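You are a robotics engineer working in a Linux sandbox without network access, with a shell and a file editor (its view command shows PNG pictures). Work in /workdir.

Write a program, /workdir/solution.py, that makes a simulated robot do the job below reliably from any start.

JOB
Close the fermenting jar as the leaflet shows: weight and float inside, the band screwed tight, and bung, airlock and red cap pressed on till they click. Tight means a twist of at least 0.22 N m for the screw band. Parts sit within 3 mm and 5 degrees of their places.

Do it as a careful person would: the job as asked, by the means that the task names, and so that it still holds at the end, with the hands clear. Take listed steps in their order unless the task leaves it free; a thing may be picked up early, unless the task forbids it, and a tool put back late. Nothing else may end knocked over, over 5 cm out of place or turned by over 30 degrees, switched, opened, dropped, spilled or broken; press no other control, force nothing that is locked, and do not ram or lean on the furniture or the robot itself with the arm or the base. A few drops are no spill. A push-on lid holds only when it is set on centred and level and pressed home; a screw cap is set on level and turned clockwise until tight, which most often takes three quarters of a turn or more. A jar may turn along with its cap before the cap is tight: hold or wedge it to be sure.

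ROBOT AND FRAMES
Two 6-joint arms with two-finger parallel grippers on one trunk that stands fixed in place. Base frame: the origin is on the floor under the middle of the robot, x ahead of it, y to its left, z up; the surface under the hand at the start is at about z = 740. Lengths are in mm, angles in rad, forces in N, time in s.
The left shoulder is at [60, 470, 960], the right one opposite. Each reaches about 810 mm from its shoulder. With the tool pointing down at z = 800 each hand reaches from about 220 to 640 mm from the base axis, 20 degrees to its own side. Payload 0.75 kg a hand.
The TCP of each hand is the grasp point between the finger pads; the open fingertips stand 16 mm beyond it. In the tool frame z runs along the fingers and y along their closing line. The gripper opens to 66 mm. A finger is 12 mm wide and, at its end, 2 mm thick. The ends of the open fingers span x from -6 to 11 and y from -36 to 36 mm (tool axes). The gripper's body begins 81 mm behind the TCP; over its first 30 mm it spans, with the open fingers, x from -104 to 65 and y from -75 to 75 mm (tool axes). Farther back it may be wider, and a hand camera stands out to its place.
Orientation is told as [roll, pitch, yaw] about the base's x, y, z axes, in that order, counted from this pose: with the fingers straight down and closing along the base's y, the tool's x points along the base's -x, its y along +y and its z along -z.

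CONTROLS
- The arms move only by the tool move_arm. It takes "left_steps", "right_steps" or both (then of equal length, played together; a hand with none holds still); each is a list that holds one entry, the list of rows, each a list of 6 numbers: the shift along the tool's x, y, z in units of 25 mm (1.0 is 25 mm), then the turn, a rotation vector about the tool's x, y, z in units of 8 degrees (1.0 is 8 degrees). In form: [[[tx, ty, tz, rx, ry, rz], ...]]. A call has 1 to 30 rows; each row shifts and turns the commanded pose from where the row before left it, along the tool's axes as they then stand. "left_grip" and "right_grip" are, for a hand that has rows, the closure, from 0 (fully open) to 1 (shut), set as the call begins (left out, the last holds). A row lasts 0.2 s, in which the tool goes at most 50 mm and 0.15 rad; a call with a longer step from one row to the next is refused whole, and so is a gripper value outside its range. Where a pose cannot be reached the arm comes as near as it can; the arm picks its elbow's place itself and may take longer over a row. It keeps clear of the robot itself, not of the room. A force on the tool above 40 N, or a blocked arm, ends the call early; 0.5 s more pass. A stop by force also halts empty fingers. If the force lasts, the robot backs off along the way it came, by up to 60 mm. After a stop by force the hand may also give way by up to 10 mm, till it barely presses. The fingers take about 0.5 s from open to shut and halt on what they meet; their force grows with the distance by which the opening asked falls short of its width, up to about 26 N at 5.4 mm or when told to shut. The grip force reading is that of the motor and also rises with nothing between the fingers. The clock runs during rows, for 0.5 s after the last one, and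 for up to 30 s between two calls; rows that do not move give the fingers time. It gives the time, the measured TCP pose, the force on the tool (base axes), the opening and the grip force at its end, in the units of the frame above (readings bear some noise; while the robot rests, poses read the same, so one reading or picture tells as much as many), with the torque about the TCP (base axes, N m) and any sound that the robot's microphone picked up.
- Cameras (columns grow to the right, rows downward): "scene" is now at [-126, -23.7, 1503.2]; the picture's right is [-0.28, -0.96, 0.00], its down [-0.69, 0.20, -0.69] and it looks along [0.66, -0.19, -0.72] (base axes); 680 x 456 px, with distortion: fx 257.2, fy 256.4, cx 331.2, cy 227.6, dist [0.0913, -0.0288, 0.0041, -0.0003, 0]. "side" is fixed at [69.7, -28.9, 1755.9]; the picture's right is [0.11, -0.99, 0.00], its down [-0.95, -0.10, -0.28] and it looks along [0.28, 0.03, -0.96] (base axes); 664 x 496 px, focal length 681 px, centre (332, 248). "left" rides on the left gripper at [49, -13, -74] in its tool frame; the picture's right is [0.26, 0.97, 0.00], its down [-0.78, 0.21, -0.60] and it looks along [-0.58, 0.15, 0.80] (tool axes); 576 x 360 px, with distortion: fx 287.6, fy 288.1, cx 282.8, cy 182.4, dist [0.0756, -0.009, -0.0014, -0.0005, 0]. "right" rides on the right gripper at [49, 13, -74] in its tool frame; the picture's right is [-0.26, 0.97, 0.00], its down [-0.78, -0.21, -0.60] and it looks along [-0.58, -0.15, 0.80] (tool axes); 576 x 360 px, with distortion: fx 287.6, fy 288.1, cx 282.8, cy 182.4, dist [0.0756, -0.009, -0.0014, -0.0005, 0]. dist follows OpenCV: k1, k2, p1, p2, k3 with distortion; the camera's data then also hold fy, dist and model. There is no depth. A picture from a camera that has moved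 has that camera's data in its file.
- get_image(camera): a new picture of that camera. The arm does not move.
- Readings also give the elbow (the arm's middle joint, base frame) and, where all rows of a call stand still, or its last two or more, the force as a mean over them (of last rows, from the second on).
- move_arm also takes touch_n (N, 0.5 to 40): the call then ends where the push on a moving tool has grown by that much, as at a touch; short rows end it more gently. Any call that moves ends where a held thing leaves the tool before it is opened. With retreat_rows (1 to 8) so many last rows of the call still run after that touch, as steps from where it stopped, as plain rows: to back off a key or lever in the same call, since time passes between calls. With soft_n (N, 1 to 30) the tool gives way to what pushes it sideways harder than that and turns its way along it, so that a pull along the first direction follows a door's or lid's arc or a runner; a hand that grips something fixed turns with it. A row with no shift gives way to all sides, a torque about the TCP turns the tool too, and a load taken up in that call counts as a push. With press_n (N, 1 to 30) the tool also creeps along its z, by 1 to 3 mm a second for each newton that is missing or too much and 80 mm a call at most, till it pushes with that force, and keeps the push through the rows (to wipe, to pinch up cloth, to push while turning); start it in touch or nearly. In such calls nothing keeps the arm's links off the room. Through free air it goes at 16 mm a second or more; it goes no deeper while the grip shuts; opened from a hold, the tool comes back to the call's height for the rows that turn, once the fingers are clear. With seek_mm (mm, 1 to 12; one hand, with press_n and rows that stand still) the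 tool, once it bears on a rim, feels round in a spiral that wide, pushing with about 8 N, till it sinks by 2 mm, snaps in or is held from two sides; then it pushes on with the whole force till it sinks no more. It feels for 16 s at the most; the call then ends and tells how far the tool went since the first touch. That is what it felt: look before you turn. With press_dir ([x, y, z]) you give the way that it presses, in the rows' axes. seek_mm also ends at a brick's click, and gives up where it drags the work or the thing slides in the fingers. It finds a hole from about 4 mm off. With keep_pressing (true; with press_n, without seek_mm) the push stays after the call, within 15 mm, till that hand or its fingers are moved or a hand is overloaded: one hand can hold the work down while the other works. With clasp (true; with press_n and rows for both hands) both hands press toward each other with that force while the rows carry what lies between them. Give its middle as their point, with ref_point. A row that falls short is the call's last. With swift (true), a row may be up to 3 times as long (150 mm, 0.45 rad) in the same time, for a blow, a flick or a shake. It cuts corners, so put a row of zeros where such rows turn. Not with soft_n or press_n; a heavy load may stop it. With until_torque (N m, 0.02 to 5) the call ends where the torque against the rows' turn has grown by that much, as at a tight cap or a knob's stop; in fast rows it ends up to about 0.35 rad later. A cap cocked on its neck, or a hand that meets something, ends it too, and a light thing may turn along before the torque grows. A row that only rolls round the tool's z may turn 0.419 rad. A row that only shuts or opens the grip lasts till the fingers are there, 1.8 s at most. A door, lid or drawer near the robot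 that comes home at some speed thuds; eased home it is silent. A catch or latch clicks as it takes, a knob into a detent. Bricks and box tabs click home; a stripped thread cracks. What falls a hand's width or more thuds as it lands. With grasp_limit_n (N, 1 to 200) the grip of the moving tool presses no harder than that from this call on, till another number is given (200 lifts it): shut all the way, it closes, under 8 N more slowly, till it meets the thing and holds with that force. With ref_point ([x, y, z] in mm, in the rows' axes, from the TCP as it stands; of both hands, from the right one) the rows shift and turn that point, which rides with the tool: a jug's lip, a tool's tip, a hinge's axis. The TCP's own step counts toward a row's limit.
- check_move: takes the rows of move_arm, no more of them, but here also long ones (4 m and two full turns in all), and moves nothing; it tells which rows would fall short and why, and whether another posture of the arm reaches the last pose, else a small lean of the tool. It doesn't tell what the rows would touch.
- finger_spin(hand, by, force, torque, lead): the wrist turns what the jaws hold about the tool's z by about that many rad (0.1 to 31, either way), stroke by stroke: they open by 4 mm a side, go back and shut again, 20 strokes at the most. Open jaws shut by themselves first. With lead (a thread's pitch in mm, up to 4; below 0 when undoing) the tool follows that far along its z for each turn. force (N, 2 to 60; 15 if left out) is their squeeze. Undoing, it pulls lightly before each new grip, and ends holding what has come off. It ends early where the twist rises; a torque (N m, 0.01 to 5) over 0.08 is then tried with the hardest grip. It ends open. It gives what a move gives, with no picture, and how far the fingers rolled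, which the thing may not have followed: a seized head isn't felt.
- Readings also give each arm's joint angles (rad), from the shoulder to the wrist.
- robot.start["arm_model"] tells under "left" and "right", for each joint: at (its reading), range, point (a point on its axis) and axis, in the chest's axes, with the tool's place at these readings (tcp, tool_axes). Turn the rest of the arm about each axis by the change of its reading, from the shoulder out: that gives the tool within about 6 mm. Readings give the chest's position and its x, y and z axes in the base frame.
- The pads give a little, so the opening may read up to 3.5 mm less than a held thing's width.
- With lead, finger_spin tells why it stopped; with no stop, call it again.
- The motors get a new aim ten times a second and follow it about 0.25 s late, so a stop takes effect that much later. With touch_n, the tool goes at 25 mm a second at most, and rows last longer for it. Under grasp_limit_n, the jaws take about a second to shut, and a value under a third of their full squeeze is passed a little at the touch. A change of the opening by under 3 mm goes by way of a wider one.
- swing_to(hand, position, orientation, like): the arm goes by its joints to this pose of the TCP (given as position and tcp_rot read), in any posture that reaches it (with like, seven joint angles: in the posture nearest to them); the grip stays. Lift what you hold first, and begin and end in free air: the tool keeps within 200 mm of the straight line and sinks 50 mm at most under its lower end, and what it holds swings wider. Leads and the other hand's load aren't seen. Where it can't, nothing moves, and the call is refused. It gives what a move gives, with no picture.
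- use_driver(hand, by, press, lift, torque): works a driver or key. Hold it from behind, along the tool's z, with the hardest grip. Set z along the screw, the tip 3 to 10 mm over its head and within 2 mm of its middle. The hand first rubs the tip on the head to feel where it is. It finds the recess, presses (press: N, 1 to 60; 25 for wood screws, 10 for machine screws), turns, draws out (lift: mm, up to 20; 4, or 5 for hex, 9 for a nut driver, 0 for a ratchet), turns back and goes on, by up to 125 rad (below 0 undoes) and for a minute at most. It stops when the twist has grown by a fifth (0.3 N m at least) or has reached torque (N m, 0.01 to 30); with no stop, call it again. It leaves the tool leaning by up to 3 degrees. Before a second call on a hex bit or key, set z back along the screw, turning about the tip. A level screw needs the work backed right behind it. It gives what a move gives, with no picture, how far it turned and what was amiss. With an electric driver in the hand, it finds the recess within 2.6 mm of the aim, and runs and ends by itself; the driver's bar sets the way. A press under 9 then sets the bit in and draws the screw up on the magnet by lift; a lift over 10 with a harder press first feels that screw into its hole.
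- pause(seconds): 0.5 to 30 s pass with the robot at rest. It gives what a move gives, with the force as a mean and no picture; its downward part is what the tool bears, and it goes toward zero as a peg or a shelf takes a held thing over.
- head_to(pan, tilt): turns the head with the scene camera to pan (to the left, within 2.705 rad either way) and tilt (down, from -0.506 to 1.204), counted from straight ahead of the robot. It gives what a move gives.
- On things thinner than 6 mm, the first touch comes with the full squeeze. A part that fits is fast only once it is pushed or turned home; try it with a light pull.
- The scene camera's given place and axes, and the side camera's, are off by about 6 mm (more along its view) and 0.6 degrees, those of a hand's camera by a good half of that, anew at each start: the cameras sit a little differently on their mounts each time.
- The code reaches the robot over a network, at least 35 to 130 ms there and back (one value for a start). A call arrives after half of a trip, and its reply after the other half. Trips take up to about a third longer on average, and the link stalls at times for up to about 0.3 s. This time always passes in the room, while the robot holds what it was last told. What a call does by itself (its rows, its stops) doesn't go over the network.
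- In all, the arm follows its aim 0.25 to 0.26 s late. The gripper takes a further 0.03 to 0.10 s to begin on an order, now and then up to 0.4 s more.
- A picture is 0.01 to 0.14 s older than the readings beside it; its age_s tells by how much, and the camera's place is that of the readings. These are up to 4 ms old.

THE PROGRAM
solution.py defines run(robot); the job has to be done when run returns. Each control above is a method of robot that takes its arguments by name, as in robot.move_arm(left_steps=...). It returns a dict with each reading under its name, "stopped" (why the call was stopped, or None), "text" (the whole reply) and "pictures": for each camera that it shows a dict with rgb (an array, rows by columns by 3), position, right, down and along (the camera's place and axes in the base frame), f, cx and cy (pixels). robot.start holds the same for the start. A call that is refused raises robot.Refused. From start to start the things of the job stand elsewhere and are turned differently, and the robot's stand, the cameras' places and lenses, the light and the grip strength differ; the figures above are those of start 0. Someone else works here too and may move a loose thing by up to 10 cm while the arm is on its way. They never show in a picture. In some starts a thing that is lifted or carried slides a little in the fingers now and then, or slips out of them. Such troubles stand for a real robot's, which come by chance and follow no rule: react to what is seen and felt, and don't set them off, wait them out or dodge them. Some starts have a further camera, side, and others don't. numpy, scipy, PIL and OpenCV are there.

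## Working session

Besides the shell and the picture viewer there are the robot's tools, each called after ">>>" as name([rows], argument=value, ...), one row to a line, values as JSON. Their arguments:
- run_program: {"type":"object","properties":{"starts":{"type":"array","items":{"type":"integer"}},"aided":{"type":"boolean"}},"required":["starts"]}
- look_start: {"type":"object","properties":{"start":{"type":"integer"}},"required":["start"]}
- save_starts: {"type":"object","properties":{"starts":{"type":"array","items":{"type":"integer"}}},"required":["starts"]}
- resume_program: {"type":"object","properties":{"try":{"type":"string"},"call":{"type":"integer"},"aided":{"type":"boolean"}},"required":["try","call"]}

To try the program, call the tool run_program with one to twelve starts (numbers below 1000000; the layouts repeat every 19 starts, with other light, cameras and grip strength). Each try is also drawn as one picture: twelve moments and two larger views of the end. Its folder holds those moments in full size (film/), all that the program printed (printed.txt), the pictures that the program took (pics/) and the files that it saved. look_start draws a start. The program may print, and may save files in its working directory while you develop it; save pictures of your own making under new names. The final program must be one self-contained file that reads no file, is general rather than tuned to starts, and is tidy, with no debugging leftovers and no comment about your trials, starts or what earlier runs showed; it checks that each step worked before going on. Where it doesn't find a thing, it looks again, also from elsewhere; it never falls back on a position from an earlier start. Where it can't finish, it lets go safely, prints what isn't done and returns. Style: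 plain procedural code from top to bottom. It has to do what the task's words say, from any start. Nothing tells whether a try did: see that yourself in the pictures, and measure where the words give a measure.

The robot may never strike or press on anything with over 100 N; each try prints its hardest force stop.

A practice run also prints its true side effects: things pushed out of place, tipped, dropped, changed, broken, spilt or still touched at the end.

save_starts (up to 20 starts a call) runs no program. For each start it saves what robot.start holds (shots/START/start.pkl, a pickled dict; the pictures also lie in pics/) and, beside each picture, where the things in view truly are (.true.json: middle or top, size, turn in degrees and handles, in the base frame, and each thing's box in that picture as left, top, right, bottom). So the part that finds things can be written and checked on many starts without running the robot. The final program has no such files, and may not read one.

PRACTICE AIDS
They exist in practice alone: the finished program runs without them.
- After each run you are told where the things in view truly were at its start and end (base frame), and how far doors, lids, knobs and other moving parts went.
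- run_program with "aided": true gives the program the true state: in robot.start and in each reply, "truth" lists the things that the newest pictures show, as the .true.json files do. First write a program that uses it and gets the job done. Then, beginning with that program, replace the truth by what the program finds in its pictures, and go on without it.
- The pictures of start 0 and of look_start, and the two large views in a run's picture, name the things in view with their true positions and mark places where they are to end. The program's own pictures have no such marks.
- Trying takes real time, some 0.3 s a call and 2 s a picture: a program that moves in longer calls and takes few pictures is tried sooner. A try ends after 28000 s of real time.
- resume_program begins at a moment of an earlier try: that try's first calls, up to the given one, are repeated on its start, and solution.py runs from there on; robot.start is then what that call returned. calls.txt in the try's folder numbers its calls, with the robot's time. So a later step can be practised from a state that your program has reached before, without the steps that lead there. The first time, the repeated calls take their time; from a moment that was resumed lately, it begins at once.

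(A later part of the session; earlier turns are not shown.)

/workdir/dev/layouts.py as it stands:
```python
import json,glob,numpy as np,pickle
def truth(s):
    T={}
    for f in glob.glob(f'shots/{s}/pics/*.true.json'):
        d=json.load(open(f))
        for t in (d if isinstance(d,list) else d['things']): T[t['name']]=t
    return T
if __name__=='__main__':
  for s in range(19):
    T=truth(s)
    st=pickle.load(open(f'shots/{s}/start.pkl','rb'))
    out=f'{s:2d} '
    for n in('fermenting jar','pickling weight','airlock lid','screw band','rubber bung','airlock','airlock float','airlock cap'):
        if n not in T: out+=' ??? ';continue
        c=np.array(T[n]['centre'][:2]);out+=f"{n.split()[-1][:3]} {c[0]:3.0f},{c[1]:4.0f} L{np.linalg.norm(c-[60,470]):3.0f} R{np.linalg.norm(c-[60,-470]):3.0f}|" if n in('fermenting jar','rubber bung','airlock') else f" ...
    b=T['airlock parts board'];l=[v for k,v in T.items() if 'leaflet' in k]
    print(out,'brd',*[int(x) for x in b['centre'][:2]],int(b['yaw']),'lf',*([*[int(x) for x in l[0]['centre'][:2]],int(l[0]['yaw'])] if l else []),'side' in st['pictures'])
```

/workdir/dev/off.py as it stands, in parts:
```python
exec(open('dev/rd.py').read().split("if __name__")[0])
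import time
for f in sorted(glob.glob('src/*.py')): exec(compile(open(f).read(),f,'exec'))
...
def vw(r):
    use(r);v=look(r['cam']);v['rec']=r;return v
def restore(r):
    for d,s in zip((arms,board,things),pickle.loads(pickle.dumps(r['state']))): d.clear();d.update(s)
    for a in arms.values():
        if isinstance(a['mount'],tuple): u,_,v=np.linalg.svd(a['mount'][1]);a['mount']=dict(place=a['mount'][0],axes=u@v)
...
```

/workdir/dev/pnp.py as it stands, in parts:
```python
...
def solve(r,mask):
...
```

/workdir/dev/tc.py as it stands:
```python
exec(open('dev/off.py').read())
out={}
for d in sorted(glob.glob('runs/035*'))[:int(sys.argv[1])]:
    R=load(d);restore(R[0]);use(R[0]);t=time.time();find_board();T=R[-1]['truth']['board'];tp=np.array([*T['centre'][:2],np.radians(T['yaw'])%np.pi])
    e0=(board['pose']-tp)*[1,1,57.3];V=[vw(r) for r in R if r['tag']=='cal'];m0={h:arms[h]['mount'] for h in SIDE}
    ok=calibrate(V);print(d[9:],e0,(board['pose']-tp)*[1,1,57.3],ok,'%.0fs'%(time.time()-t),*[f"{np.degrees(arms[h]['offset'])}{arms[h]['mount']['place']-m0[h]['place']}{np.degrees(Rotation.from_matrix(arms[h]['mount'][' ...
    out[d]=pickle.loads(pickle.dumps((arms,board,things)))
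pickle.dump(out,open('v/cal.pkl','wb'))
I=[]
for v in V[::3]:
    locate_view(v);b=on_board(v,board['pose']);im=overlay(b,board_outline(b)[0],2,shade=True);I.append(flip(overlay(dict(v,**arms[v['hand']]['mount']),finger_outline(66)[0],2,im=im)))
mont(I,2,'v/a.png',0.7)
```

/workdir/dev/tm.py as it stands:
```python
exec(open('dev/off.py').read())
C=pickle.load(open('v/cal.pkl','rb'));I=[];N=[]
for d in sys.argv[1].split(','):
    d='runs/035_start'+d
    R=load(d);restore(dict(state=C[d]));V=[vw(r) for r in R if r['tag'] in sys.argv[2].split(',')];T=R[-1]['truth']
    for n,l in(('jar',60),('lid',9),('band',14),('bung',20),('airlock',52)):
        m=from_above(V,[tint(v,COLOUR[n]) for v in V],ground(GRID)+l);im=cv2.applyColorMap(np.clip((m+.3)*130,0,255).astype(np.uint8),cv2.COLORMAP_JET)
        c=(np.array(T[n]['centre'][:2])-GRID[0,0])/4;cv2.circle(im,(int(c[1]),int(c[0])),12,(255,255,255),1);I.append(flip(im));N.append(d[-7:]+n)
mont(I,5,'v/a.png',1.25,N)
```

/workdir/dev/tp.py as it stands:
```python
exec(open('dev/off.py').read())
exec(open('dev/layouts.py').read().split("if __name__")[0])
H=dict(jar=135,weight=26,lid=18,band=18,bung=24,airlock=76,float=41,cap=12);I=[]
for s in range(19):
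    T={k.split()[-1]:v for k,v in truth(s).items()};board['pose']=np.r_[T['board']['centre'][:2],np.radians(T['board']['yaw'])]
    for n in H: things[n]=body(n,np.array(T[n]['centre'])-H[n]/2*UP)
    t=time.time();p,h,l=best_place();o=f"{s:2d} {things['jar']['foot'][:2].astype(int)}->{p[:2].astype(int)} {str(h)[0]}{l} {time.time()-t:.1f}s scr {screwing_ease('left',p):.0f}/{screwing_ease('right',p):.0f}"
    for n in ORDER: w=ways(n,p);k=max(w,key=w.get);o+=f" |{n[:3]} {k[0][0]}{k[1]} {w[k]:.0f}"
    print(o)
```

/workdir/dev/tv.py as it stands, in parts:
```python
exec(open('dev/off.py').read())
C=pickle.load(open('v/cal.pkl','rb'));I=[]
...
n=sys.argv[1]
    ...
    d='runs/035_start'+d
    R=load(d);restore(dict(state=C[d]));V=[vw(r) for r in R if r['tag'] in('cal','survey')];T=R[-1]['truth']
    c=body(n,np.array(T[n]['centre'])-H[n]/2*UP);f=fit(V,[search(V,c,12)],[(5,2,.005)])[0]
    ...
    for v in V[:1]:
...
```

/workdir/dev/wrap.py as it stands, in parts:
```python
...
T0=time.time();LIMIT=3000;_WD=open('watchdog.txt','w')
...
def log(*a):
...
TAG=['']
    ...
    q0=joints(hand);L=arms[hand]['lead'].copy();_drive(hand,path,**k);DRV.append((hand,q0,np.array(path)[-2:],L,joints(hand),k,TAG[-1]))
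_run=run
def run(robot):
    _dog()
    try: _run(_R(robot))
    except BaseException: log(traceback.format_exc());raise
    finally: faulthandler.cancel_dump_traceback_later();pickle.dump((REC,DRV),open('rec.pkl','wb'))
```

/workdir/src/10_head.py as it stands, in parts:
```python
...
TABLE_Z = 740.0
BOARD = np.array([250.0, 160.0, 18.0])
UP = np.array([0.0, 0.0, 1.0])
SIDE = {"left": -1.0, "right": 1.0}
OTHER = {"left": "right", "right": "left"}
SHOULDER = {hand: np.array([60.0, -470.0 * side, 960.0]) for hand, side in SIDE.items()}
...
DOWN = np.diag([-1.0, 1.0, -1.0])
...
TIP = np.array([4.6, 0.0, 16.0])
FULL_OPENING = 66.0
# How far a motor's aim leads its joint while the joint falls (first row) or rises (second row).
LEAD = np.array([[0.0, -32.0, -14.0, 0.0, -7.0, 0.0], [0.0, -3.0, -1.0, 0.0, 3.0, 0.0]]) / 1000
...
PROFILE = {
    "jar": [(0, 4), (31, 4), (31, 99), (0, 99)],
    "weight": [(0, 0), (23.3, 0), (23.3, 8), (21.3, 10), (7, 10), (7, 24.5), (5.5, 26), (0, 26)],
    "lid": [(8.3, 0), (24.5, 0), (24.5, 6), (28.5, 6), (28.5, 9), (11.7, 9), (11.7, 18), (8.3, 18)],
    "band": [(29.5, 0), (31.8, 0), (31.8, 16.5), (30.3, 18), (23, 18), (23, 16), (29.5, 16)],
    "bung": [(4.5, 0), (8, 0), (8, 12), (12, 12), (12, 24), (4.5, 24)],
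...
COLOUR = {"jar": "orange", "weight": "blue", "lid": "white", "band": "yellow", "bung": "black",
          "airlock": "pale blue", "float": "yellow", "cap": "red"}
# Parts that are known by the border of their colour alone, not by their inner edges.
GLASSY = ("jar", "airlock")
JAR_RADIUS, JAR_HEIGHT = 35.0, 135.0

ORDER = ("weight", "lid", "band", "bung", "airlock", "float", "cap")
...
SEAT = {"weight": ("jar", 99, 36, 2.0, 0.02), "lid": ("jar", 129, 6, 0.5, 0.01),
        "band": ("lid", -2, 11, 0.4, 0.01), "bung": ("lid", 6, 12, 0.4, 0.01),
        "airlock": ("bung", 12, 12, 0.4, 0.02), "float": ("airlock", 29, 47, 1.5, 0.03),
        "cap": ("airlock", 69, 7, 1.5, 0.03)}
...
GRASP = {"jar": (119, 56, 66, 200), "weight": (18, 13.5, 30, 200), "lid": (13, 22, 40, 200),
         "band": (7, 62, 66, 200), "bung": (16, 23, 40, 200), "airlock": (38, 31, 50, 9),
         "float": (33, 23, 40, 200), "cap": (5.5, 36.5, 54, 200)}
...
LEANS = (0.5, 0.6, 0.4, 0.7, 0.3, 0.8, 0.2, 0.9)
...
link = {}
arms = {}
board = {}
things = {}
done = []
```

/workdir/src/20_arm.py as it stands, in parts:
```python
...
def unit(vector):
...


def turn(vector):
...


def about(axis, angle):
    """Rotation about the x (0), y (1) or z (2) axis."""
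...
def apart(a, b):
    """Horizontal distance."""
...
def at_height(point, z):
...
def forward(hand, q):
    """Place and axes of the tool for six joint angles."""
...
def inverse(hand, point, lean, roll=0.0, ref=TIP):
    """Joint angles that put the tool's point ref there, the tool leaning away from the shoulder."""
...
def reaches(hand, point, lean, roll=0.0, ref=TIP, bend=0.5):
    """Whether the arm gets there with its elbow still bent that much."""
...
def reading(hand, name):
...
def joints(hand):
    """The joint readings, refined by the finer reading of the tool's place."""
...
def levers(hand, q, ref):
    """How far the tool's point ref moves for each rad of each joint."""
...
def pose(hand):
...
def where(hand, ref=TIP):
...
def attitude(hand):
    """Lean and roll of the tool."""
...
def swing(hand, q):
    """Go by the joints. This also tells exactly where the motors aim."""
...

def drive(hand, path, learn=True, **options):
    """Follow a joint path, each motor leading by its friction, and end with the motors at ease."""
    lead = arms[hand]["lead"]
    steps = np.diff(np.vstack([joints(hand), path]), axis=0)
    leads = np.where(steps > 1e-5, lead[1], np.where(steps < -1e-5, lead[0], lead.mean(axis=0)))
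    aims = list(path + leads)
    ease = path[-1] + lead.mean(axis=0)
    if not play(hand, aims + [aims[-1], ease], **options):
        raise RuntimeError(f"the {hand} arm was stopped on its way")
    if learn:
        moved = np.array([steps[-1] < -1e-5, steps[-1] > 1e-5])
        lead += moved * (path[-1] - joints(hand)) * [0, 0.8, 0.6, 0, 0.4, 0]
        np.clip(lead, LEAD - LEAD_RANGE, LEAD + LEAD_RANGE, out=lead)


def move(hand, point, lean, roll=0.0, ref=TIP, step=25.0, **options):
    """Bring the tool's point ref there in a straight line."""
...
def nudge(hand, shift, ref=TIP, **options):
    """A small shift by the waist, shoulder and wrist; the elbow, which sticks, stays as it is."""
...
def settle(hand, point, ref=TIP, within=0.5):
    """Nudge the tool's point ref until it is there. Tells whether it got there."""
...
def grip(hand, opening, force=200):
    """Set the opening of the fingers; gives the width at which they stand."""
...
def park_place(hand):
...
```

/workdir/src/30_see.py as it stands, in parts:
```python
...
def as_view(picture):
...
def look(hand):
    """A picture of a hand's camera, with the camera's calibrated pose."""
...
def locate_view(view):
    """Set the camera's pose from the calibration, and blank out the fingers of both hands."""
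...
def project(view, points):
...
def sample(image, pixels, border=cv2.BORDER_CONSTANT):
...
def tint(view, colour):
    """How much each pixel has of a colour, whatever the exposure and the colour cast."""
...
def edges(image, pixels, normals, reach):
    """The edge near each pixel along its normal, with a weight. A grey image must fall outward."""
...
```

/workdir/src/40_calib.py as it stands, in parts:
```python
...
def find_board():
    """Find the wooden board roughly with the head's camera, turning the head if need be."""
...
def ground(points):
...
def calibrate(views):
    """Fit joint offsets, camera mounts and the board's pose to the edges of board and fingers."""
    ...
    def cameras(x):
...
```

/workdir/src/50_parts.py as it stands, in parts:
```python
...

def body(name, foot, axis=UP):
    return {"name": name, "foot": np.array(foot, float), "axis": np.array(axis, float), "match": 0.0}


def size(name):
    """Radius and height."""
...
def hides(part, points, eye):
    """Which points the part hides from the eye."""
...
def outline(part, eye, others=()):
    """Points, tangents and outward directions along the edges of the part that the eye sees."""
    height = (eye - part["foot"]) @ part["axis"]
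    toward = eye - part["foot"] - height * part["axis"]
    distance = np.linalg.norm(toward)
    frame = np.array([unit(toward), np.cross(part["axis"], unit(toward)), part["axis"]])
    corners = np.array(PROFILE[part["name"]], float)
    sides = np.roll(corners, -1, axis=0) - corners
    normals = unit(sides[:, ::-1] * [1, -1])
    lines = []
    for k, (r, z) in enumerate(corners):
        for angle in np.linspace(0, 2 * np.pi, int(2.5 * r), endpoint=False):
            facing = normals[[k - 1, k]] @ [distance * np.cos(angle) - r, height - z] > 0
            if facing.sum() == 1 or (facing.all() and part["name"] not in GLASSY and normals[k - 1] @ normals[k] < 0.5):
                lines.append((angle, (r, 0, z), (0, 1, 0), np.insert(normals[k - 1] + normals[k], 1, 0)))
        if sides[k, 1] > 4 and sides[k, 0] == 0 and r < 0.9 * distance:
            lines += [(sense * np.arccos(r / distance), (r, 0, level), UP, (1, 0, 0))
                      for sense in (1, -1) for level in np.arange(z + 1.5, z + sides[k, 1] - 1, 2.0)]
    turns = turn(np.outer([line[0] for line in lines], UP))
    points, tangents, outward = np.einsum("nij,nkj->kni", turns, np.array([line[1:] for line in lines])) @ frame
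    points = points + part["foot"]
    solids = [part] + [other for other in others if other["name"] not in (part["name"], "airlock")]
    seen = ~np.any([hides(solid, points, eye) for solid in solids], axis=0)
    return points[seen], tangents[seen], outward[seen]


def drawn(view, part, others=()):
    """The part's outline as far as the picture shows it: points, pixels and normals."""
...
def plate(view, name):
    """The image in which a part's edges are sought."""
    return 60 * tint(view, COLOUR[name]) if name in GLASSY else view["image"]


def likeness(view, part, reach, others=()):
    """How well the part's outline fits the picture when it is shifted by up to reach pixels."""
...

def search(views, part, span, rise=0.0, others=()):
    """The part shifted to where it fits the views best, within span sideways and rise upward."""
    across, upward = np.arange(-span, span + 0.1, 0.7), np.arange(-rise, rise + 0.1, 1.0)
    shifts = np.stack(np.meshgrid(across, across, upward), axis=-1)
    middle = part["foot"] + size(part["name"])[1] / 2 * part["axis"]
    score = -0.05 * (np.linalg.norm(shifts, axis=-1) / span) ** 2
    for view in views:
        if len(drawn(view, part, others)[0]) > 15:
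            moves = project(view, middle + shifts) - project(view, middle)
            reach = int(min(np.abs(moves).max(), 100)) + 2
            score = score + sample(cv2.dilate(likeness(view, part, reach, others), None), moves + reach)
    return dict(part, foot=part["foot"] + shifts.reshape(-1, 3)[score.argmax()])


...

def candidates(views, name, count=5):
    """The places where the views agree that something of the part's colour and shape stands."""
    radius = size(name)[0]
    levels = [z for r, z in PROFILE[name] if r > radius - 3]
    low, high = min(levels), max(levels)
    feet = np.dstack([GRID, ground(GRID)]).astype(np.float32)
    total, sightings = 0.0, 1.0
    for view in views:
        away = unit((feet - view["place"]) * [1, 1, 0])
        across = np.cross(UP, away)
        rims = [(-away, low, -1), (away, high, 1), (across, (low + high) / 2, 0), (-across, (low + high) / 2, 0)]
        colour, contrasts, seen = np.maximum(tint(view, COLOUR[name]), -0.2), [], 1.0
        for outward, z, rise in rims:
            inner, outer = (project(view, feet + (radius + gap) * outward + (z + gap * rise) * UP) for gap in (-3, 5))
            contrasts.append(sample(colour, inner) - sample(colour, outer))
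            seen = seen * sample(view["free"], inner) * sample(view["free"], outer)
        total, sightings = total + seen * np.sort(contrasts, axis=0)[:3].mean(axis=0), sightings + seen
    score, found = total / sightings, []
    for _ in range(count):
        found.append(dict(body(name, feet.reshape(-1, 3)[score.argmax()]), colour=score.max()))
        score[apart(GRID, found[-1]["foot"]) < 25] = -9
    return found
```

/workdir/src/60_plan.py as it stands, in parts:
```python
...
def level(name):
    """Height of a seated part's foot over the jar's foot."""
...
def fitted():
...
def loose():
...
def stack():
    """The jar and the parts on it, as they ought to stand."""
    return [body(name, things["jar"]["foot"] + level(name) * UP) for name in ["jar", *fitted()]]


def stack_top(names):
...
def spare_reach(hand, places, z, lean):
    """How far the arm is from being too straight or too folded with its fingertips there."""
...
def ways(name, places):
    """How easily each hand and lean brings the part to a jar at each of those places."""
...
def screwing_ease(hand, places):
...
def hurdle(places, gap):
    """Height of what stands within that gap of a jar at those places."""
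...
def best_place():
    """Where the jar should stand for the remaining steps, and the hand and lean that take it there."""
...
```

```bash
cd /workdir && python3 - <<'EOF'
s=open('src/50_parts.py').read()
s=s.replace('''def body(name, foot, axis=UP):
    return {"name": name, "foot": np.array(foot, float), "axis": np.array(axis, float), "match": 0.0}
''','''def body(name, foot, axis=UP, slack=(5.0, 1.5, 0.005)):
    """A part's supposed pose. The slack tells how far it may be off sideways, upward and in tilt."""
    return {"name": name, "foot": np.array(foot, float), "axis": np.array(axis, float), "slack": slack}
''')
s=s.replace('''    seen = ~np.any([hides(solid, points, eye) for solid in solids], axis=0)
''','''    seen = ~np.any([hides(solid, points, eye) for solid in solids], axis=0) & (points[:, 2] > ground(points) - 5)
''')
s=s.replace('''    return 60 * tint(view, COLOUR[name]) if name in GLASSY else view["image"]''','''    return GLASSY[name] * tint(view, COLOUR[name]) if name in GLASSY else view["image"]''')
a=s.index("def search(");b=s.index("def candidates(")
s=s[:a]+'''def search(views, parts, span, rise=0.0, others=()):
    """The parts shifted together to where they fit the views best, within span sideways and rise upward."""
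    across, upward = np.arange(-span, span + 0.1, 0.5), np.arange(-rise, rise + 0.1, 0.5)
    shifts = np.stack(np.meshgrid(across, across, upward), axis=-1)
    score = -0.1 * (np.linalg.norm(shifts, axis=-1) / span) ** 2
    for view in views:
        for part in parts:
            if len(drawn(view, part, [*parts, *others])[0]) > 15:
                middle = part["foot"] + size(part["name"])[1] / 2 * part["axis"]
                moves = project(view, middle + shifts) - project(view, middle)
                reach = int(min(np.abs(moves).max(), 100)) + 2
                fits = likeness(view, part, reach, [*parts, *others])
                score = score + sample(fits + cv2.dilate(fits, None), moves + reach)
    return [dict(part, foot=part["foot"] + shifts.reshape(-1, 3)[score.argmax()]) for part in parts]


def fit(views, parts, joined=0):
    """Fit parts to the edges in the views; so many first parts may also shift as one. The first
    camera counts as exact, the others may be a little off. Each part gets its share of matched edges."""
    parts, views = [dict(part) for part in parts], [dict(view) for view in views]
    slacks = np.array([part["slack"] for part in parts])[:, [0, 0, 1, 2, 2]]
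    spread = np.r_[slacks.ravel(), np.zeros(3), np.ones(3 * len(views) - 3)]
    together = np.zeros((len(spread), 3))
    together[:5 * joined] = np.tile(np.eye(5, 3) * [5, 5, 1.5], (joined, 1))
    basis = np.c_[np.diag(spread), together]
    total = np.zeros(basis.shape[1])
    for reach in (4, 3, 2.5, 2):
        rows, misses, weights, owners = [np.zeros((0, len(spread)))], [], [], []
        for i, view in enumerate(views):
            for j, part in enumerate(parts):
                points, pixels, normals = drawn(view, part, parts)
                if len(points) < 8:
                    continue
                found, weight = edges(plate(view, part["name"]), pixels, normals, reach)
                slope = np.array([((project(view, points + 0.1 * step) - pixels) * normals).sum(axis=1) * 10
                                  for step in np.eye(3)]).T
                row = np.zeros((len(points), len(spread)))
                row[:, 5 * j:5 * j + 5] = np.c_[slope, np.cross(points - part["foot"], slope)[:, :2]]
                row[:, 5 * len(parts) + 3 * i:][:, :3] = -slope
                rows.append(row)
                misses += list(((found - pixels) * normals).sum(axis=1))
                weights += list(weight)
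                owners += [j] * len(points)
        rows, misses, weights, owners = np.vstack(rows) @ basis, np.array(misses), np.array(weights), np.array(owners)
        left = 0.3 * misses
        for _ in range(6):
            trust = weights / (1 + (4 * left / reach) ** 2) / 2
            step = np.linalg.solve((rows.T * trust) @ rows + np.eye(len(total)), (rows.T * trust) @ misses - total)
            left = misses - rows @ step
        total += step
        part_changes, view_changes = np.split(basis @ step, [5 * len(parts)])
        matched = np.minimum(2 * weights, 1) * (np.abs(left) < 1)
        for j, (part, change) in enumerate(zip(parts, part_changes.reshape(-1, 5))):
            part.update(foot=part["foot"] + change[:3], axis=turn([*change[3:], 0]) @ part["axis"],
                        match=matched[owners == j].sum() / ((owners == j).sum() + 10))
        for view, change in zip(views, view_changes.reshape(-1, 3)):
            view["place"] = view["place"] + change
    return parts


'''+s[b:]+'''
def find(views, name):
    """The part where the views show it standing, or None."""
    found = []
    for guess in candidates(views, name):
        in_hole = name in ("bung", "airlock") and guess["foot"][2] > TABLE_Z
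        for depth in (0, STEM)[:1 + in_hole] if guess["colour"] > 0.12 else ():
            found += fit(views, search(views, [dict(guess, foot=guess["foot"] - depth * UP)], 12))
    found = [part for part in found if part["match"] > 0.45 and part["match"] + part["colour"] > 0.83]
    return max(found, key=lambda part: part["match"] + part["colour"], default=None)

'''
open('src/50_parts.py','w').write(s)

s=open('src/10_head.py').read()
s=s.replace('''# Parts that are known by the border of their colour alone, not by their inner edges.
GLASSY = ("jar", "airlock")
JAR_RADIUS, JAR_HEIGHT = 35.0, 135.0''','''# These are known by the border of their colour alone, amplified so many times.
GLASSY = {"jar": 60, "airlock": 160}
JAR_RADIUS, JAR_HEIGHT, STEM = 35.0, 135.0, 12.0
JAR_WEIGHT = 4.5''')
s=s.replace("FULL_OPENING = 66.0","""ON_AXIS = np.array([0.0, 0.0, 16.0])
HEEL = np.array([8.5, 0.0, 16.0])
FULL_OPENING = 66.0
STIFFNESS = np.array([60.0, 265.0, 250.0, 90.0, 270.0, 10.0]) * 1000""")
open('src/10_head.py','w').write(s)

s=open('src/20_arm.py').read()
s=s.replace('''def drive(hand, path, learn=True, **options):
    """Follow a joint path, each motor leading by its friction, and end with the motors at ease."""''','''def drive(hand, path, learn=True, push=0.0, **options):
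    """Follow a joint path, each motor leading by its friction, and end with the motors at ease.
    All the while the tool pushes down with so many N, or bears a load if they are below 0."""''')
s=s.replace('''    aims = list(path + leads)
    ease = path[-1] + lead.mean(axis=0)
''','''    strain = -push * levers(hand, path[-1], ON_AXIS)[2] / STIFFNESS
    aims = list(path + leads + strain)
    ease = path[-1] + lead.mean(axis=0) + strain
''')
open('src/20_arm.py','w').write(s)

s=open('src/60_plan.py').read()
s=s.replace('''    return [body(name, things["jar"]["foot"] + level(name) * UP) for name in ["jar", *fitted()]]''','''    foot = at_height(things["jar"]["foot"], TABLE_Z)
    return ([body("jar", foot, slack=(0.5, 0.5, 0.003))]
            + [body(name, foot + level(name) * UP, slack=(SEAT[name][3], 0.7, SEAT[name][4])) for name in fitted()])''')
open('src/60_plan.py','w').write(s)
EOF
cat > src/70_look.py <<'EOF'

# ---------------------------------------------------------------- getting about and looking

def ahead(hand, point):
    return unit((point - SHOULDER[hand]) * [1, 1, 0])


def within_reach(hand, point, lean, roll=0.0, ref=TIP):
    """The point, drawn back toward the shoulder as far as need be."""
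    nearer = [point - back * ahead(hand, point) for back in range(0, 300, 5)]
    return next((each for each in nearer if reaches(hand, each, lean, roll, ref, bend=0.4)), point)


def travel(hand, point, lean, roll=0.0, ref=TIP, **options):
    """Bring the tool's lowest point ref there, by way of a height at which it clears the things."""
    here, old = where(hand, ref), attitude(hand)
    jar_gap = apart(np.linspace(here, point, 20), things["jar"]["foot"]).min() if "jar" in things else 0.0
    height = stack_top(fitted()) + 30 if jar_gap < 170 else TABLE_Z + 125
    if apart(here, point) > 50:
        if here[2] < height - 12:
            move(hand, within_reach(hand, at_height(here, height), *old, ref), *old, ref, step=30)
        if point[2] < height - 12:
            move(hand, within_reach(hand, at_height(point, height), lean, roll, ref), lean, roll, ref, step=40, **options)
    move(hand, within_reach(hand, point, lean, roll, ref), lean, roll, ref, step=30, **options)


def rise(hand, by, **options):
    """Lift straight up, the first bit of the way without the elbow."""
    target = where(hand) + by * UP
    nudge(hand, min(by, 25) * UP, **options)
    if where(hand)[2] < target[2] - 8:
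        move(hand, within_reach(hand, target, *attitude(hand)), *attitude(hand), **options)


def park(hand):
    if np.linalg.norm(where(hand) - park_place(hand)) > 30:
        travel(hand, park_place(hand), 0.2)


def watch(hand, name, distance=170):
    """Set the hand beside the jar so that its camera sees that part's seat."""
    point = at_height(things["jar"]["foot"], stack_top(ORDER[:ORDER.index(name)]) + 30)
    point -= distance * ahead(hand, point)
    if np.linalg.norm(where(hand) - point) > 20:
        travel(hand, point, 0.5, opening=FULL_OPENING)


def make_way(hand, point):
    """Park the other arm if it is near the way on which this hand goes there."""
    way = np.linspace(SHOULDER[hand], point + 40 * ahead(hand, point), 30)
    if apart(way[:, None], np.linspace(SHOULDER[OTHER[hand]], where(OTHER[hand]), 30)).min() < 200:
        park(OTHER[hand])


def gaze(hand, target, lean, roll, height):
    """Views of the target with the fingertips at that height: one, or none if it is out of reach."""
    camera = arms[hand]["mount"]["place"]
    sight = np.array([-0.38, -0.1 * SIDE[hand], 0.92])
    for each in sorted(np.arange(-0.2, 0.95, 0.05), key=lambda other: abs(other - lean)):
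        upward = (about(1, -each) @ DOWN @ about(2, roll))[2]
        ref = camera + sight * (target[2] - height - upward @ (camera - TIP)) / (upward @ sight)
        place, axes = forward(hand, inverse(hand, target, each, roll, ref))
        tip = place + axes @ TIP
        if reaches(hand, target, each, roll, ref) and 170 < tip[0] < 470 and apart(tip, SHOULDER[hand]) > 280:
            travel(hand, tip, each, roll, opening=FULL_OPENING)
            return [look(hand)]
    return []


def get_bearings():
    """Calibrate both arms on the board, and find the things in the same pictures."""
    find_board()
    views = []
    for hand, side in SIDE.items():
        for lean, roll, height in ((0.45, 1.3, 960), (0.0, 0.8, 1000), (0.25, 0.1, 930),
                                   (0.6, -0.3, 930), (0.35, -1.3, 990), (-0.1, -0.6, 950)):
            views += gaze(hand, at_height(board["pose"], TABLE_Z + BOARD[2]), lean, side * roll, height)
        park(hand)
    if not calibrate(views):
        raise RuntimeError("the arms could not be calibrated on the board")
    survey([locate_view(view) for view in views])


def survey(views):
    """Find the jar and the loose parts, looking from further places while any is missing."""
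    missing = ["jar", *loose()]
    middle = at_height(board["pose"], TABLE_Z + 40)
    height = max(stack_top(fitted()) + 50, 980)
    for shift in (None, (50, 200), (50, -50), (100, 350), (150, 50), (50, -220), (-80, 150)):
        for hand in SIDE if shift else ():
            park(OTHER[hand])
            views = views + gaze(hand, middle + [*shift, 0], 0.2, 0.0, height)
        found = {name: find(views, name) for name in missing if views}
        things.update({name: part for name, part in found.items() if part})
        missing = [name for name in missing if not found.get(name)]
        if not missing:
            return
    raise RuntimeError(f"not found: {', '.join(missing)}")


def load(hand):
    """The part in the hand, where the readings put it."""
    place, axes = pose(hand)
    held = arms[hand]["load"]
    return body(held["name"], place + axes @ held["foot"], axes @ held["axis"], (3.0, 3.0, 0.06))


def keep_load(hand, part):
    place, axes = pose(hand)
    arms[hand]["load"] = body(part["name"], (part["foot"] - place) @ axes, part["axis"] @ axes)


def observe(hand, extra=None):
    """Measure the jar with its parts, and a further part, with both hands' cameras."""
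    views = [look(hand), look(OTHER[hand])]
    extras = search(views, [extra], 7, 7, stack()) if extra else []
    parts = search(views, stack(), 10, 3, extras)
    parts = fit(views, parts + extras, len(parts))
    if max(part["match"] for part in parts[:len(stack())]) < 0.4:
        raise RuntimeError("the jar is not where it was")
    if extra and parts[-1]["match"] < 0.35:
        raise RuntimeError(f"the {extra['name']} is not where it should be")
    things["jar"] = parts[0]
    return {part["name"]: part for part in parts}

EOF
cat > src/80_work.py <<'EOF'

# ---------------------------------------------------------------- handling the parts

def lower(hand, target, ref=TIP, step=4.0, patience=2, **options):
    """Feel the way down. Ends at a click or where the hand is held up; tells how much is left."""
    stalls, clicks = 0, link["heard"].count("snap")
    for _ in range(30):
        before = where(hand, ref)
        miss = target - before
        if miss[2] > -0.8 or stalls >= patience or link["heard"].count("snap") > clicks:
            break
        miss[2] = max(miss[2], -step) - stalls * step / 2
        nudge(hand, miss, ref, learn=False, **options)
        stalls = stalls + 1 if before[2] - where(hand, ref)[2] < 0.4 else 0
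    return where(hand, ref)[2] - target[2]


def stand_off(hand, point):
    """From here the hand's camera has a clear view of the point."""
    return point + 30 * UP - 35 * ahead(hand, point)


def pick(hand, name, lean):
    """Look at the part from close by and shut the fingers on it."""
    height, width, opening, squeeze = GRASP[name]
    top = JAR_HEIGHT if name == "jar" else size(name)[1]
    make_way(hand, things[name]["foot"])
    back = 60 * ahead(hand, things[name]["foot"]) * (name == "jar")
    travel(hand, stand_off(hand, things[name]["foot"] + top * UP) - back, lean, opening=FULL_OPENING)
    views = [look(hand)]
    part = fit(views, search(views, [body(name, things[name]["foot"], things[name]["axis"])], 12))[0]
    if part["match"] < 0.4:
        raise RuntimeError(f"the {name} is not where it was")
    things[name] = part
    tip = part["foot"] + height * part["axis"] + 3 * lean * ahead(hand, part["foot"])
    above = tip + (top - height + 10) * UP
    move(hand, above + 4 * UP, lean, opening=opening)
    settle(hand, above, within=0.6 if name == "band" else 1.2)
    if lower(hand, tip, step=9) > 3:
        raise RuntimeError(f"the fingers did not get round the {name}")
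    if abs(grip(hand, 0, squeeze) - width) > 3:
        grip(hand, opening)
        raise RuntimeError(f"the {name} was not gripped")
    keep_load(hand, part)


def check_hold(hand):
    name = arms[hand]["load"]["name"]
    if reading(hand, "grip_width") < GRASP[name][1] - 6:
        arms[hand]["load"] = None
        raise RuntimeError(f"the {name} slipped out of the fingers")


def let_go(hand):
    """Open the fingers and lift them clear of the part."""
    name = arms[hand]["load"]["name"]
    grip(hand, GRASP[name][2])
    arms[hand]["load"] = None
    rise(hand, {"jar": 35, "weight": 40}.get(name, size(name)[1] - GRASP[name][0] + 18))


def arrange_jar():
    """If need be, set the jar where the hands can do the remaining steps."""
    place, hand, lean = best_place()
    if hand is None:
        return
    park(OTHER[hand])
    pick(hand, "jar", lean)
    start = where(hand)
    end = start + at_height(place - things["jar"]["foot"], 0)
    lift = (hurdle(np.linspace(start, end, 20), 8).max() + 16) * UP
    bearing = {"learn": False, "push": -JAR_WEIGHT}
    nudge(hand, 12 * UP, **bearing)
    for point in (start + lift, end + lift, end + 12 * UP):
        move(hand, point, lean, step=14, **bearing)
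        check_hold(hand)
    lower(hand, end - UP, step=5, push=-JAR_WEIGHT)
    drive(hand, joints(hand)[None], learn=False)
    things["jar"] = body("jar", at_height(things["jar"]["foot"] + where(hand) - start, TABLE_Z))
    let_go(hand)


def seat_of(name, parts):
    support = parts[SEAT[name][0]]
    if name == "float":
        return support["foot"] + size("airlock")[1] * support["axis"] - SEAT[name][2] * UP
    return support["foot"] + SEAT[name][1] * support["axis"]


def upright(hand, to_go):
    """Lean and roll at which the part in the hand stands upright once it is lowered that far."""
    x, y, z = arms[hand]["load"]["axis"]
    lean = np.arctan2(np.hypot(x, y), -z) + 0.7 * to_go / apart(where(hand), SHOULDER[hand])
    return lean, float(np.clip(np.arctan2(y, -x), -0.4, 0.4))


def take_aim(hand, name):
    """Measure the part in the hand and its seat; gives the seat and the part's foot in tool axes."""
    check_hold(hand)
    parts = observe(hand, load(hand))
    keep_load(hand, parts[name])
    return seat_of(name, parts), arms[hand]["load"]["foot"]


def bring_over(hand, name):
    """Carry the part to just over its seat, centred and upright."""
    entry = SEAT[name][2]
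    seat = things["jar"]["foot"] + level(name) * UP
    if apart(where(OTHER[hand]), seat) < 150:
        watch(OTHER[hand], name)
    travel(hand, stand_off(hand, seat + entry * UP), *upright(hand, 0), ref=arms[hand]["load"]["foot"])
    watch(OTHER[hand], name)
    seat, ref = take_aim(hand, name)
    for _ in range(3):
        move(hand, seat + (entry + 16) * UP, *upright(hand, min(entry, 12) + 16), ref, step=15)
        for gap in (9, 4):
            settle(hand, seat + (entry + gap) * UP, ref, within=0.25 * gap)
        seat, ref = take_aim(hand, name)
        if apart(where(hand, ref), seat) < 4 and load(hand)["axis"][2] > np.cos(0.07):
            settle(hand, seat + (entry + 3) * UP, ref, within=0.5)
            return seat, ref
    raise RuntimeError(f"the {name} could not be lined up with its seat")


def check_seated(hand, name, part):
    """Look whether the part, let go there, sits in its place."""
    travel(hand, stand_off(hand, at_height(part["foot"], stack_top([*fitted(), name]))), attitude(hand)[0],
           opening=FULL_OPENING)
    parts = observe(hand, part)
    things[name] = parts[name]
    miss = parts[name]["foot"] - seat_of(name, parts)
    if np.hypot(*miss[:2]) > 2.4 or abs(miss[2]) > 2.5 or parts[name]["axis"][2] < np.cos(0.075):
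        raise RuntimeError(f"the {name} sits {np.round(miss, 1)} mm off its place")


def fit_part(name):
    """Fetch a part and set it in its place; bung and airlock are pressed in till they click."""
    ease = ways(name, things["jar"]["foot"])
    hand, lean = max(ease, key=ease.get)
    pick(hand, name, lean)
    rise(hand, 25)
    seat, ref = bring_over(hand, name)
    link["heard"].clear()
    if name in ("bung", "airlock"):
        if lower(hand, seat + 3 * UP, ref, step=3) < 3:
            lower(hand, seat - 8 * UP, ref, step=3 if name == "bung" else 1.5, patience=5)
    else:
        lower(hand, seat + {"weight": 1.0, "float": 20.0}.get(name, 0.0) * UP, ref)
    part = load(hand)
    if part["foot"][2] - seat[2] > (26 if name == "float" else 4):
        rise(hand, 25)
        raise RuntimeError(f"the {name} was held up over its seat")
    let_go(hand)
    check_seated(hand, name, dict(part, foot=seat, axis=UP))
    if name in ("bung", "airlock") and "snap" not in link["heard"]:
        raise RuntimeError(f"the {name} did not click")


def over_band(hand, roll, opening):
    """Hover over the band with the tool on its axis; gives the middle of the band's top."""
    watch(OTHER[hand], "band", 235)
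    top = things["jar"]["foot"] + (level("band") + size("band")[1]) * UP
    travel(hand, top + 28 * UP, 0.0, attitude(hand)[1], ON_AXIS, opening=opening)
    move(hand, top + 24 * UP, 0.0, roll, ON_AXIS)
    band = observe(hand)["band"]
    top = band["foot"] + size("band")[1] * UP
    move(hand, top + 10 * UP, 0.0, roll, ON_AXIS)
    settle(hand, top + 5 * UP, ON_AXIS, within=0.6)
    return top


def twist(hand, angle, push, rows=2):
    """Turn the tool clockwise while it pushes down; gives the torque against it in N m."""
    q = joints(hand)
    drive(hand, np.linspace(q, q + np.eye(6)[5] * SIDE[hand] * angle, rows + 1)[1:], learn=False, push=push)
    return reading(hand, "wrist_torque")[2]


def screwing_hand():
    return max(SIDE, key=lambda hand: screwing_ease(hand, things["jar"]["foot"]))


def screw_band():
    """Turn the band by its rim, stroke by stroke, until it runs snug."""
    hand = screwing_hand()
    for _ in range(4):
        top = over_band(hand, -2.9, FULL_OPENING)
        move(hand, top - 9 * UP, 0.0, -2.9, ON_AXIS, step=8, learn=False)
        if lower(hand, top - 11 * UP, ON_AXIS) > 4 or abs(grip(hand, 0) - GRASP["band"][1]) > 3:
            grip(hand, FULL_OPENING)
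            raise RuntimeError("the fingers did not get round the band")
        snug = any(twist(hand, 0.41, 10) > 0.15 for _ in range(14))
        twist(hand, 0.0, 0)
        grip(hand, FULL_OPENING)
        rise(hand, 25)
        if snug:
            return
    raise RuntimeError("the band does not run snug")


def tighten_band():
    """Twist the band with the fingertips on its top; their push holds the jar against the table."""
    hand = screwing_hand()
    top = over_band(hand, 0.0, 50)
    lower(hand, top - 4 * UP, ON_AXIS, step=3)
    tight = False
    for push in (24, 28, 32):
        twist(hand, 0.0, push, rows=5)
        tight = twist(hand, 0.25, push, rows=5) > 0.32
        if tight:
            break
    twist(hand, 0.0, 0)
    rise(hand, 30)
    if not tight:
        raise RuntimeError("the band could not be twisted hard enough")


def press_cap():
    """Tap the cap's middle with the shut fingers, a little harder each time, till it clicks."""
    jar = things["jar"]["foot"]
    hand = min(SIDE, key=lambda each: apart(where(each), jar))
    lean = next((each for each in LEANS if spare_reach(hand, jar, stack_top(ORDER) + 20, each) > 25), LEANS[-1])
    watch(OTHER[hand], "cap")
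    travel(hand, stand_off(hand, at_height(jar, stack_top(ORDER))), lean, opening=FULL_OPENING)
    cap = observe(hand)["cap"]
    top = cap["foot"] + size("cap")[1] * cap["axis"]
    move(hand, top + 18 * UP, lean, ref=HEEL, opening=4)
    for gap in (13, 9, 5):
        settle(hand, top + gap * UP, HEEL, within=0.2 * gap)
    link["heard"].clear()
    for depth in np.arange(0, 12, 1.0):
        start = joints(hand)
        down = start + np.eye(6)[1] * (top[2] - depth - where(hand, HEEL)[2]) / levers(hand, start, HEEL)[2, 1]
        drive(hand, np.array([(start + down) / 2, down - np.eye(6)[1] * 1e-4, down, start]), learn=False)
        if "snap" in link["heard"]:
            break
        settle(hand, top + 5 * UP, HEEL, within=1.5)
    rise(hand, 25)
    if "snap" not in link["heard"]:
        raise RuntimeError("the cap did not click")

EOF
cat > src/90_run.py <<'EOF'

# ---------------------------------------------------------------- the job

def wake(robot):
    link.update(robot=robot, reply=robot.start, heard=[])
    for state in (board, things, done):
        state.clear()
    for hand in SIDE:
        arms[hand] = {"offset": np.zeros(6), "lead": LEAD.copy(), "load": None}
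        (place, axes), view = pose(hand), as_view(robot.start["pictures"][hand])
        arms[hand]["mount"] = {"place": (view["place"] - place) @ axes, "axes": axes.T @ view["axes"]}
    for hand in SIDE:
        swing(hand, inverse(hand, park_place(hand), 0.2))


def put_back(hand):
    """Set the part in the hand down where it was picked up."""
    name, ref = arms[hand]["load"]["name"], arms[hand]["load"]["foot"]
    place = things[name]["foot"]
    travel(hand, place + 25 * UP, *upright(hand, 0), ref=ref)
    settle(hand, place + 16 * UP, ref, within=1.0)
    lower(hand, place - UP, ref)
    let_go(hand)


def clear_hands():
    for hand in SIDE:
        if arms[hand]["load"]:
            put_back(hand)
    for hand in SIDE:
        park(hand)


def do_step(step):
    if step == "screwed":
        screw_band()
    elif step == "tight":
        tighten_band()
    elif step == "pressed":
        press_cap()
    else:
        fit_part(step)


def run(robot):
    wake(robot)
    get_bearings()
    arrange_jar()
    for step in ("weight", "lid", "band", "screwed", "tight", "bung", "airlock", "float", "cap", "pressed"):
        for attempt in range(2):
            try:
                do_step(step)
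                done.append(step)
                break
            except (RuntimeError, robot.Refused) as trouble:
                print(f"{step}: {trouble}")
                if attempt:
                    return
                clear_hands()
                if "not where it was" in str(trouble):
                    survey([])
                    arrange_jar()
    clear_hands()
EOF
python3 - <<'EOF'
s=open('/workdir/dev/wrap.py').read()
s=s.replace("_run=run\n",'''HT=dict(jar=135,weight=26,lid=18,band=18,bung=24,airlock=76,float=41,cap=12)
def tfoot(n): t=TRUTH[n];return np.array([*t['centre'][:2],t['foot_top_z'][0]])
def clock(): return '%.0f'%link['reply']['clock']
def _short(x):
    if isinstance(x,dict): return x.get('name','{}')
    if isinstance(x,(tuple,list)): return '('+' '.join(_short(y) for y in x[:4])+')'
    if isinstance(x,(float,np.floating)): return '%.2f'%x
    return str(x)
def _trace(name,enter=False):
    f=globals().get(name)
    if f is None: return
    def g(*a,**k):
        if enter: TAG.append(name+' '+' '.join(x for x in a if isinstance(x,str)));log(clock(),'#%d'%link['robot'].n,name,*map(_short,a))
        n0=link['robot'].n
        try: r=f(*a,**k)
        finally:
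            if enter: TAG.pop()
        if not enter: log('     ',name,*[_short(x) for x in a if not isinstance(x,np.ndarray)],'->',_short(r),'[%d]'%(link['robot'].n-n0),*([reading(a[0],'wrist_force')] if name in('lower','twist') else []))
        return r
    globals()[name]=g
for _n in 'get_bearings survey arrange_jar do_step pick bring_over check_seated over_band put_back let_go clear_hands press_bung right_up'.split(): _trace(_n,True)
for _n in 'lower settle grip twist best_place'.split(): _trace(_n)
_observe=observe
def observe(hand,extra=None,*a,**k):
    P=_observe(hand,extra,*a,**k);n=list(P)[-1];s=SEAT[n][0] if n in SEAT else n
    o='   obs#%d '%link['robot'].n+' '.join('%s%.0f'%(m[:2],p['match']*100) for m,p in P.items())
    mid=lambda m:P[m]['foot']+P[m]['axis']*HT[m]/2*[1,1,0]
    o+=f" {n}-{s} {mid(n)-mid(s)} tilt {np.degrees(P[n]['axis'][:2])}"
    if n in TRUTH and s in TRUTH: o+=f" TRUE {tfoot(n)-tfoot(s)} tilt {TRUTH[n]['tilt']} abs err {mid(s)-tfoot(s)}"
    log(o);return P
_print=print
def print(*a): _print(*a);log('PRINT',*a)
_run=run
''').replace("finally: faulthandler.cancel","finally: log('END',clock(),'real %.0f'%(time.time()-T0));faulthandler.cancel").replace("(arms,board,things)","(arms,board,things,done)")
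open('/workdir/dev/wrap.py','w').write(s)
s=open('/workdir/dev/off.py').read()
s=s.replace("    for a in arms.values():","    done[:]=r['state'][3] if len(r['state'])>3 else []\n    for a in arms.values():")
open('/workdir/dev/off.py','w').write(s)
EOF
cat > dev/tf.py <<'EOF'
exec(open('dev/off.py').read())
C=pickle.load(open('v/cal.pkl','rb'))
H=dict(jar=135,weight=26,lid=18,band=18,bung=24,airlock=76,float=41,cap=12)
for d in sorted(C)[int(sys.argv[1]):int(sys.argv[2])]:
    R=load_run(d);restore(dict(state=C[d]));V=[vw(r) for r in R if r['tag'] in sys.argv[3].split(',')];T=R[-1]['truth'];t0=time.time();s=d[14:]
    for n in PROFILE:
        f=find(V,n);s+=f' |{n[:3]} '+(f"{f['colour']*100:.0f}/{f['match']*100:.0f} e{np.linalg.norm(f['foot']+H[n]/2*UP-T[n]['centre']):.0f}" if f else 'MISS')
    print(s,'%.0fs'%(time.time()-t0))
EOF
sed -i 's/^import time$/import time;load_run=load/' dev/off.py; sed -i 's/R=load(d)/R=load_run(d)/' dev/tc.py dev/tv.py dev/tm.py
(OMP_NUM_THREADS=1 python3 dev/tf.py 0 6 cal & OMP_NUM_THREADS=1 python3 dev/tf.py 6 12 cal; wait); python3 -m pyflakes --version; cat src/*.py > /tmp/s.py; python3 -m pyflakes /tmp/s.py
```

```text
16 |jar 68/74 e7 |wei 29/78 e6 |lid 44/66 e7 |ban 39/91 e7 |bun 67/75 e7 |air 25/65 e10 |flo 51/88 e6 |cap 42/88 e7 9s
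17 |jar 49/78 e6 |wei 30/85 e4 |lid 57/78 e6 |ban 51/88 e6 |bun 62/78 e6 |air 28/90 e5 |flo 49/93 e4 |cap 43/95 e5 10s
18 |jar 44/74 e6 |wei 18/79 e5 |lid 23/72 e5 |ban 37/90 e4 |bun 65/77 e6 |air 33/67 e5 |flo 22/86 e4 |cap 31/82 e4 11s
2 |jar 61/76 e6 |wei 35/80 e4 |lid 37/74 e3 |ban 41/87 e4 |bun 67/72 e2 |air MISS |flo 33/82 e4 |cap 40/84 e3 10s
26 |jar 69/76 e5 |wei 32/80 e5 |lid 44/74 e5 |ban 46/89 e5 |bun 76/75 e4 |air MISS |flo 49/93 e5 |cap 39/94 e6 10s
4 |jar 38/76 e9 |wei 37/77 e7 |lid 50/70 e7 |ban 60/85 e7 |bun 71/70 e9 |air 29/61 e10 |flo 64/90 e7 |cap 36/86 e7 11s
41 |jar 64/91 e2 |wei 41/77 e4 |lid 56/74 e5 |ban 51/86 e5 |bun 74/68 e5 |air 27/63 e5 |flo 71/91 e4 |cap 46/91 e5 11s
53 |jar 102/86 e4 |wei 36/80 e3 |lid 57/77 e3 |ban 50/88 e3 |bun 67/74 e4 |air 31/56 e5 |flo 62/91 e2 |cap 39/94 e3 10s
63 |jar 74/84 e4 |wei 28/80 e5 |lid 53/76 e6 |ban 45/86 e5 |bun 67/66 e6 |air 33/75 e4 |flo 51/87 e6 |cap 49/91 e7 12s
8 |jar 76/75 e4 |wei 33/80 e4 |lid 40/70 e4 |ban 60/88 e5 |bun 75/77 e5 |air 25/69 e5 |flo 44/91 e4 |cap 47/93 e4 10s
88 |jar 78/73 e3 |wei 40/83 e2 |lid 47/67 e2 |ban 56/88 e3 |bun 71/74 e2 |air 27/76 e3 |flo 43/91 e2 |cap 32/89 e2 9s
9 |jar 55/83 e3 |wei 29/85 e3 |lid 46/73 e3 |ban 38/90 e3 |bun 33/85 e3 |air MISS |flo 59/90 e3 |cap 40/88 e4 10s
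python3.13: No module named pyflakes
python3.13: No module named pyflakes
```

```bash
cd /workdir && python3 - <<'EOF'
s=open('src/50_parts.py').read()
s=s.replace('''    found = [part for part in found if part["match"] > 0.45 and part["match"] + part["colour"] > 0.83]''','''    least = 0.3 if name == "airlock" else 0.55
    found = [part for part in found if part["match"] > least + max(0.28 - part["colour"], 0)]''')
open('src/50_parts.py','w').write(s)
EOF
cat > mk.sh <<'EOF'
#!/bin/bash
cd /workdir; cat src/*.py "$@" > solution.py; python3 -c "import ast;ast.parse(open('solution.py').read())"; grep -n "while " solution.py | grep -v '"""\|#' ; wc -l solution.py
EOF
chmod +x mk.sh; ./mk.sh dev/wrap.py
```

```text
4:then fits each part while the camera of the other hand watches from the side.
1317 solution.py
```

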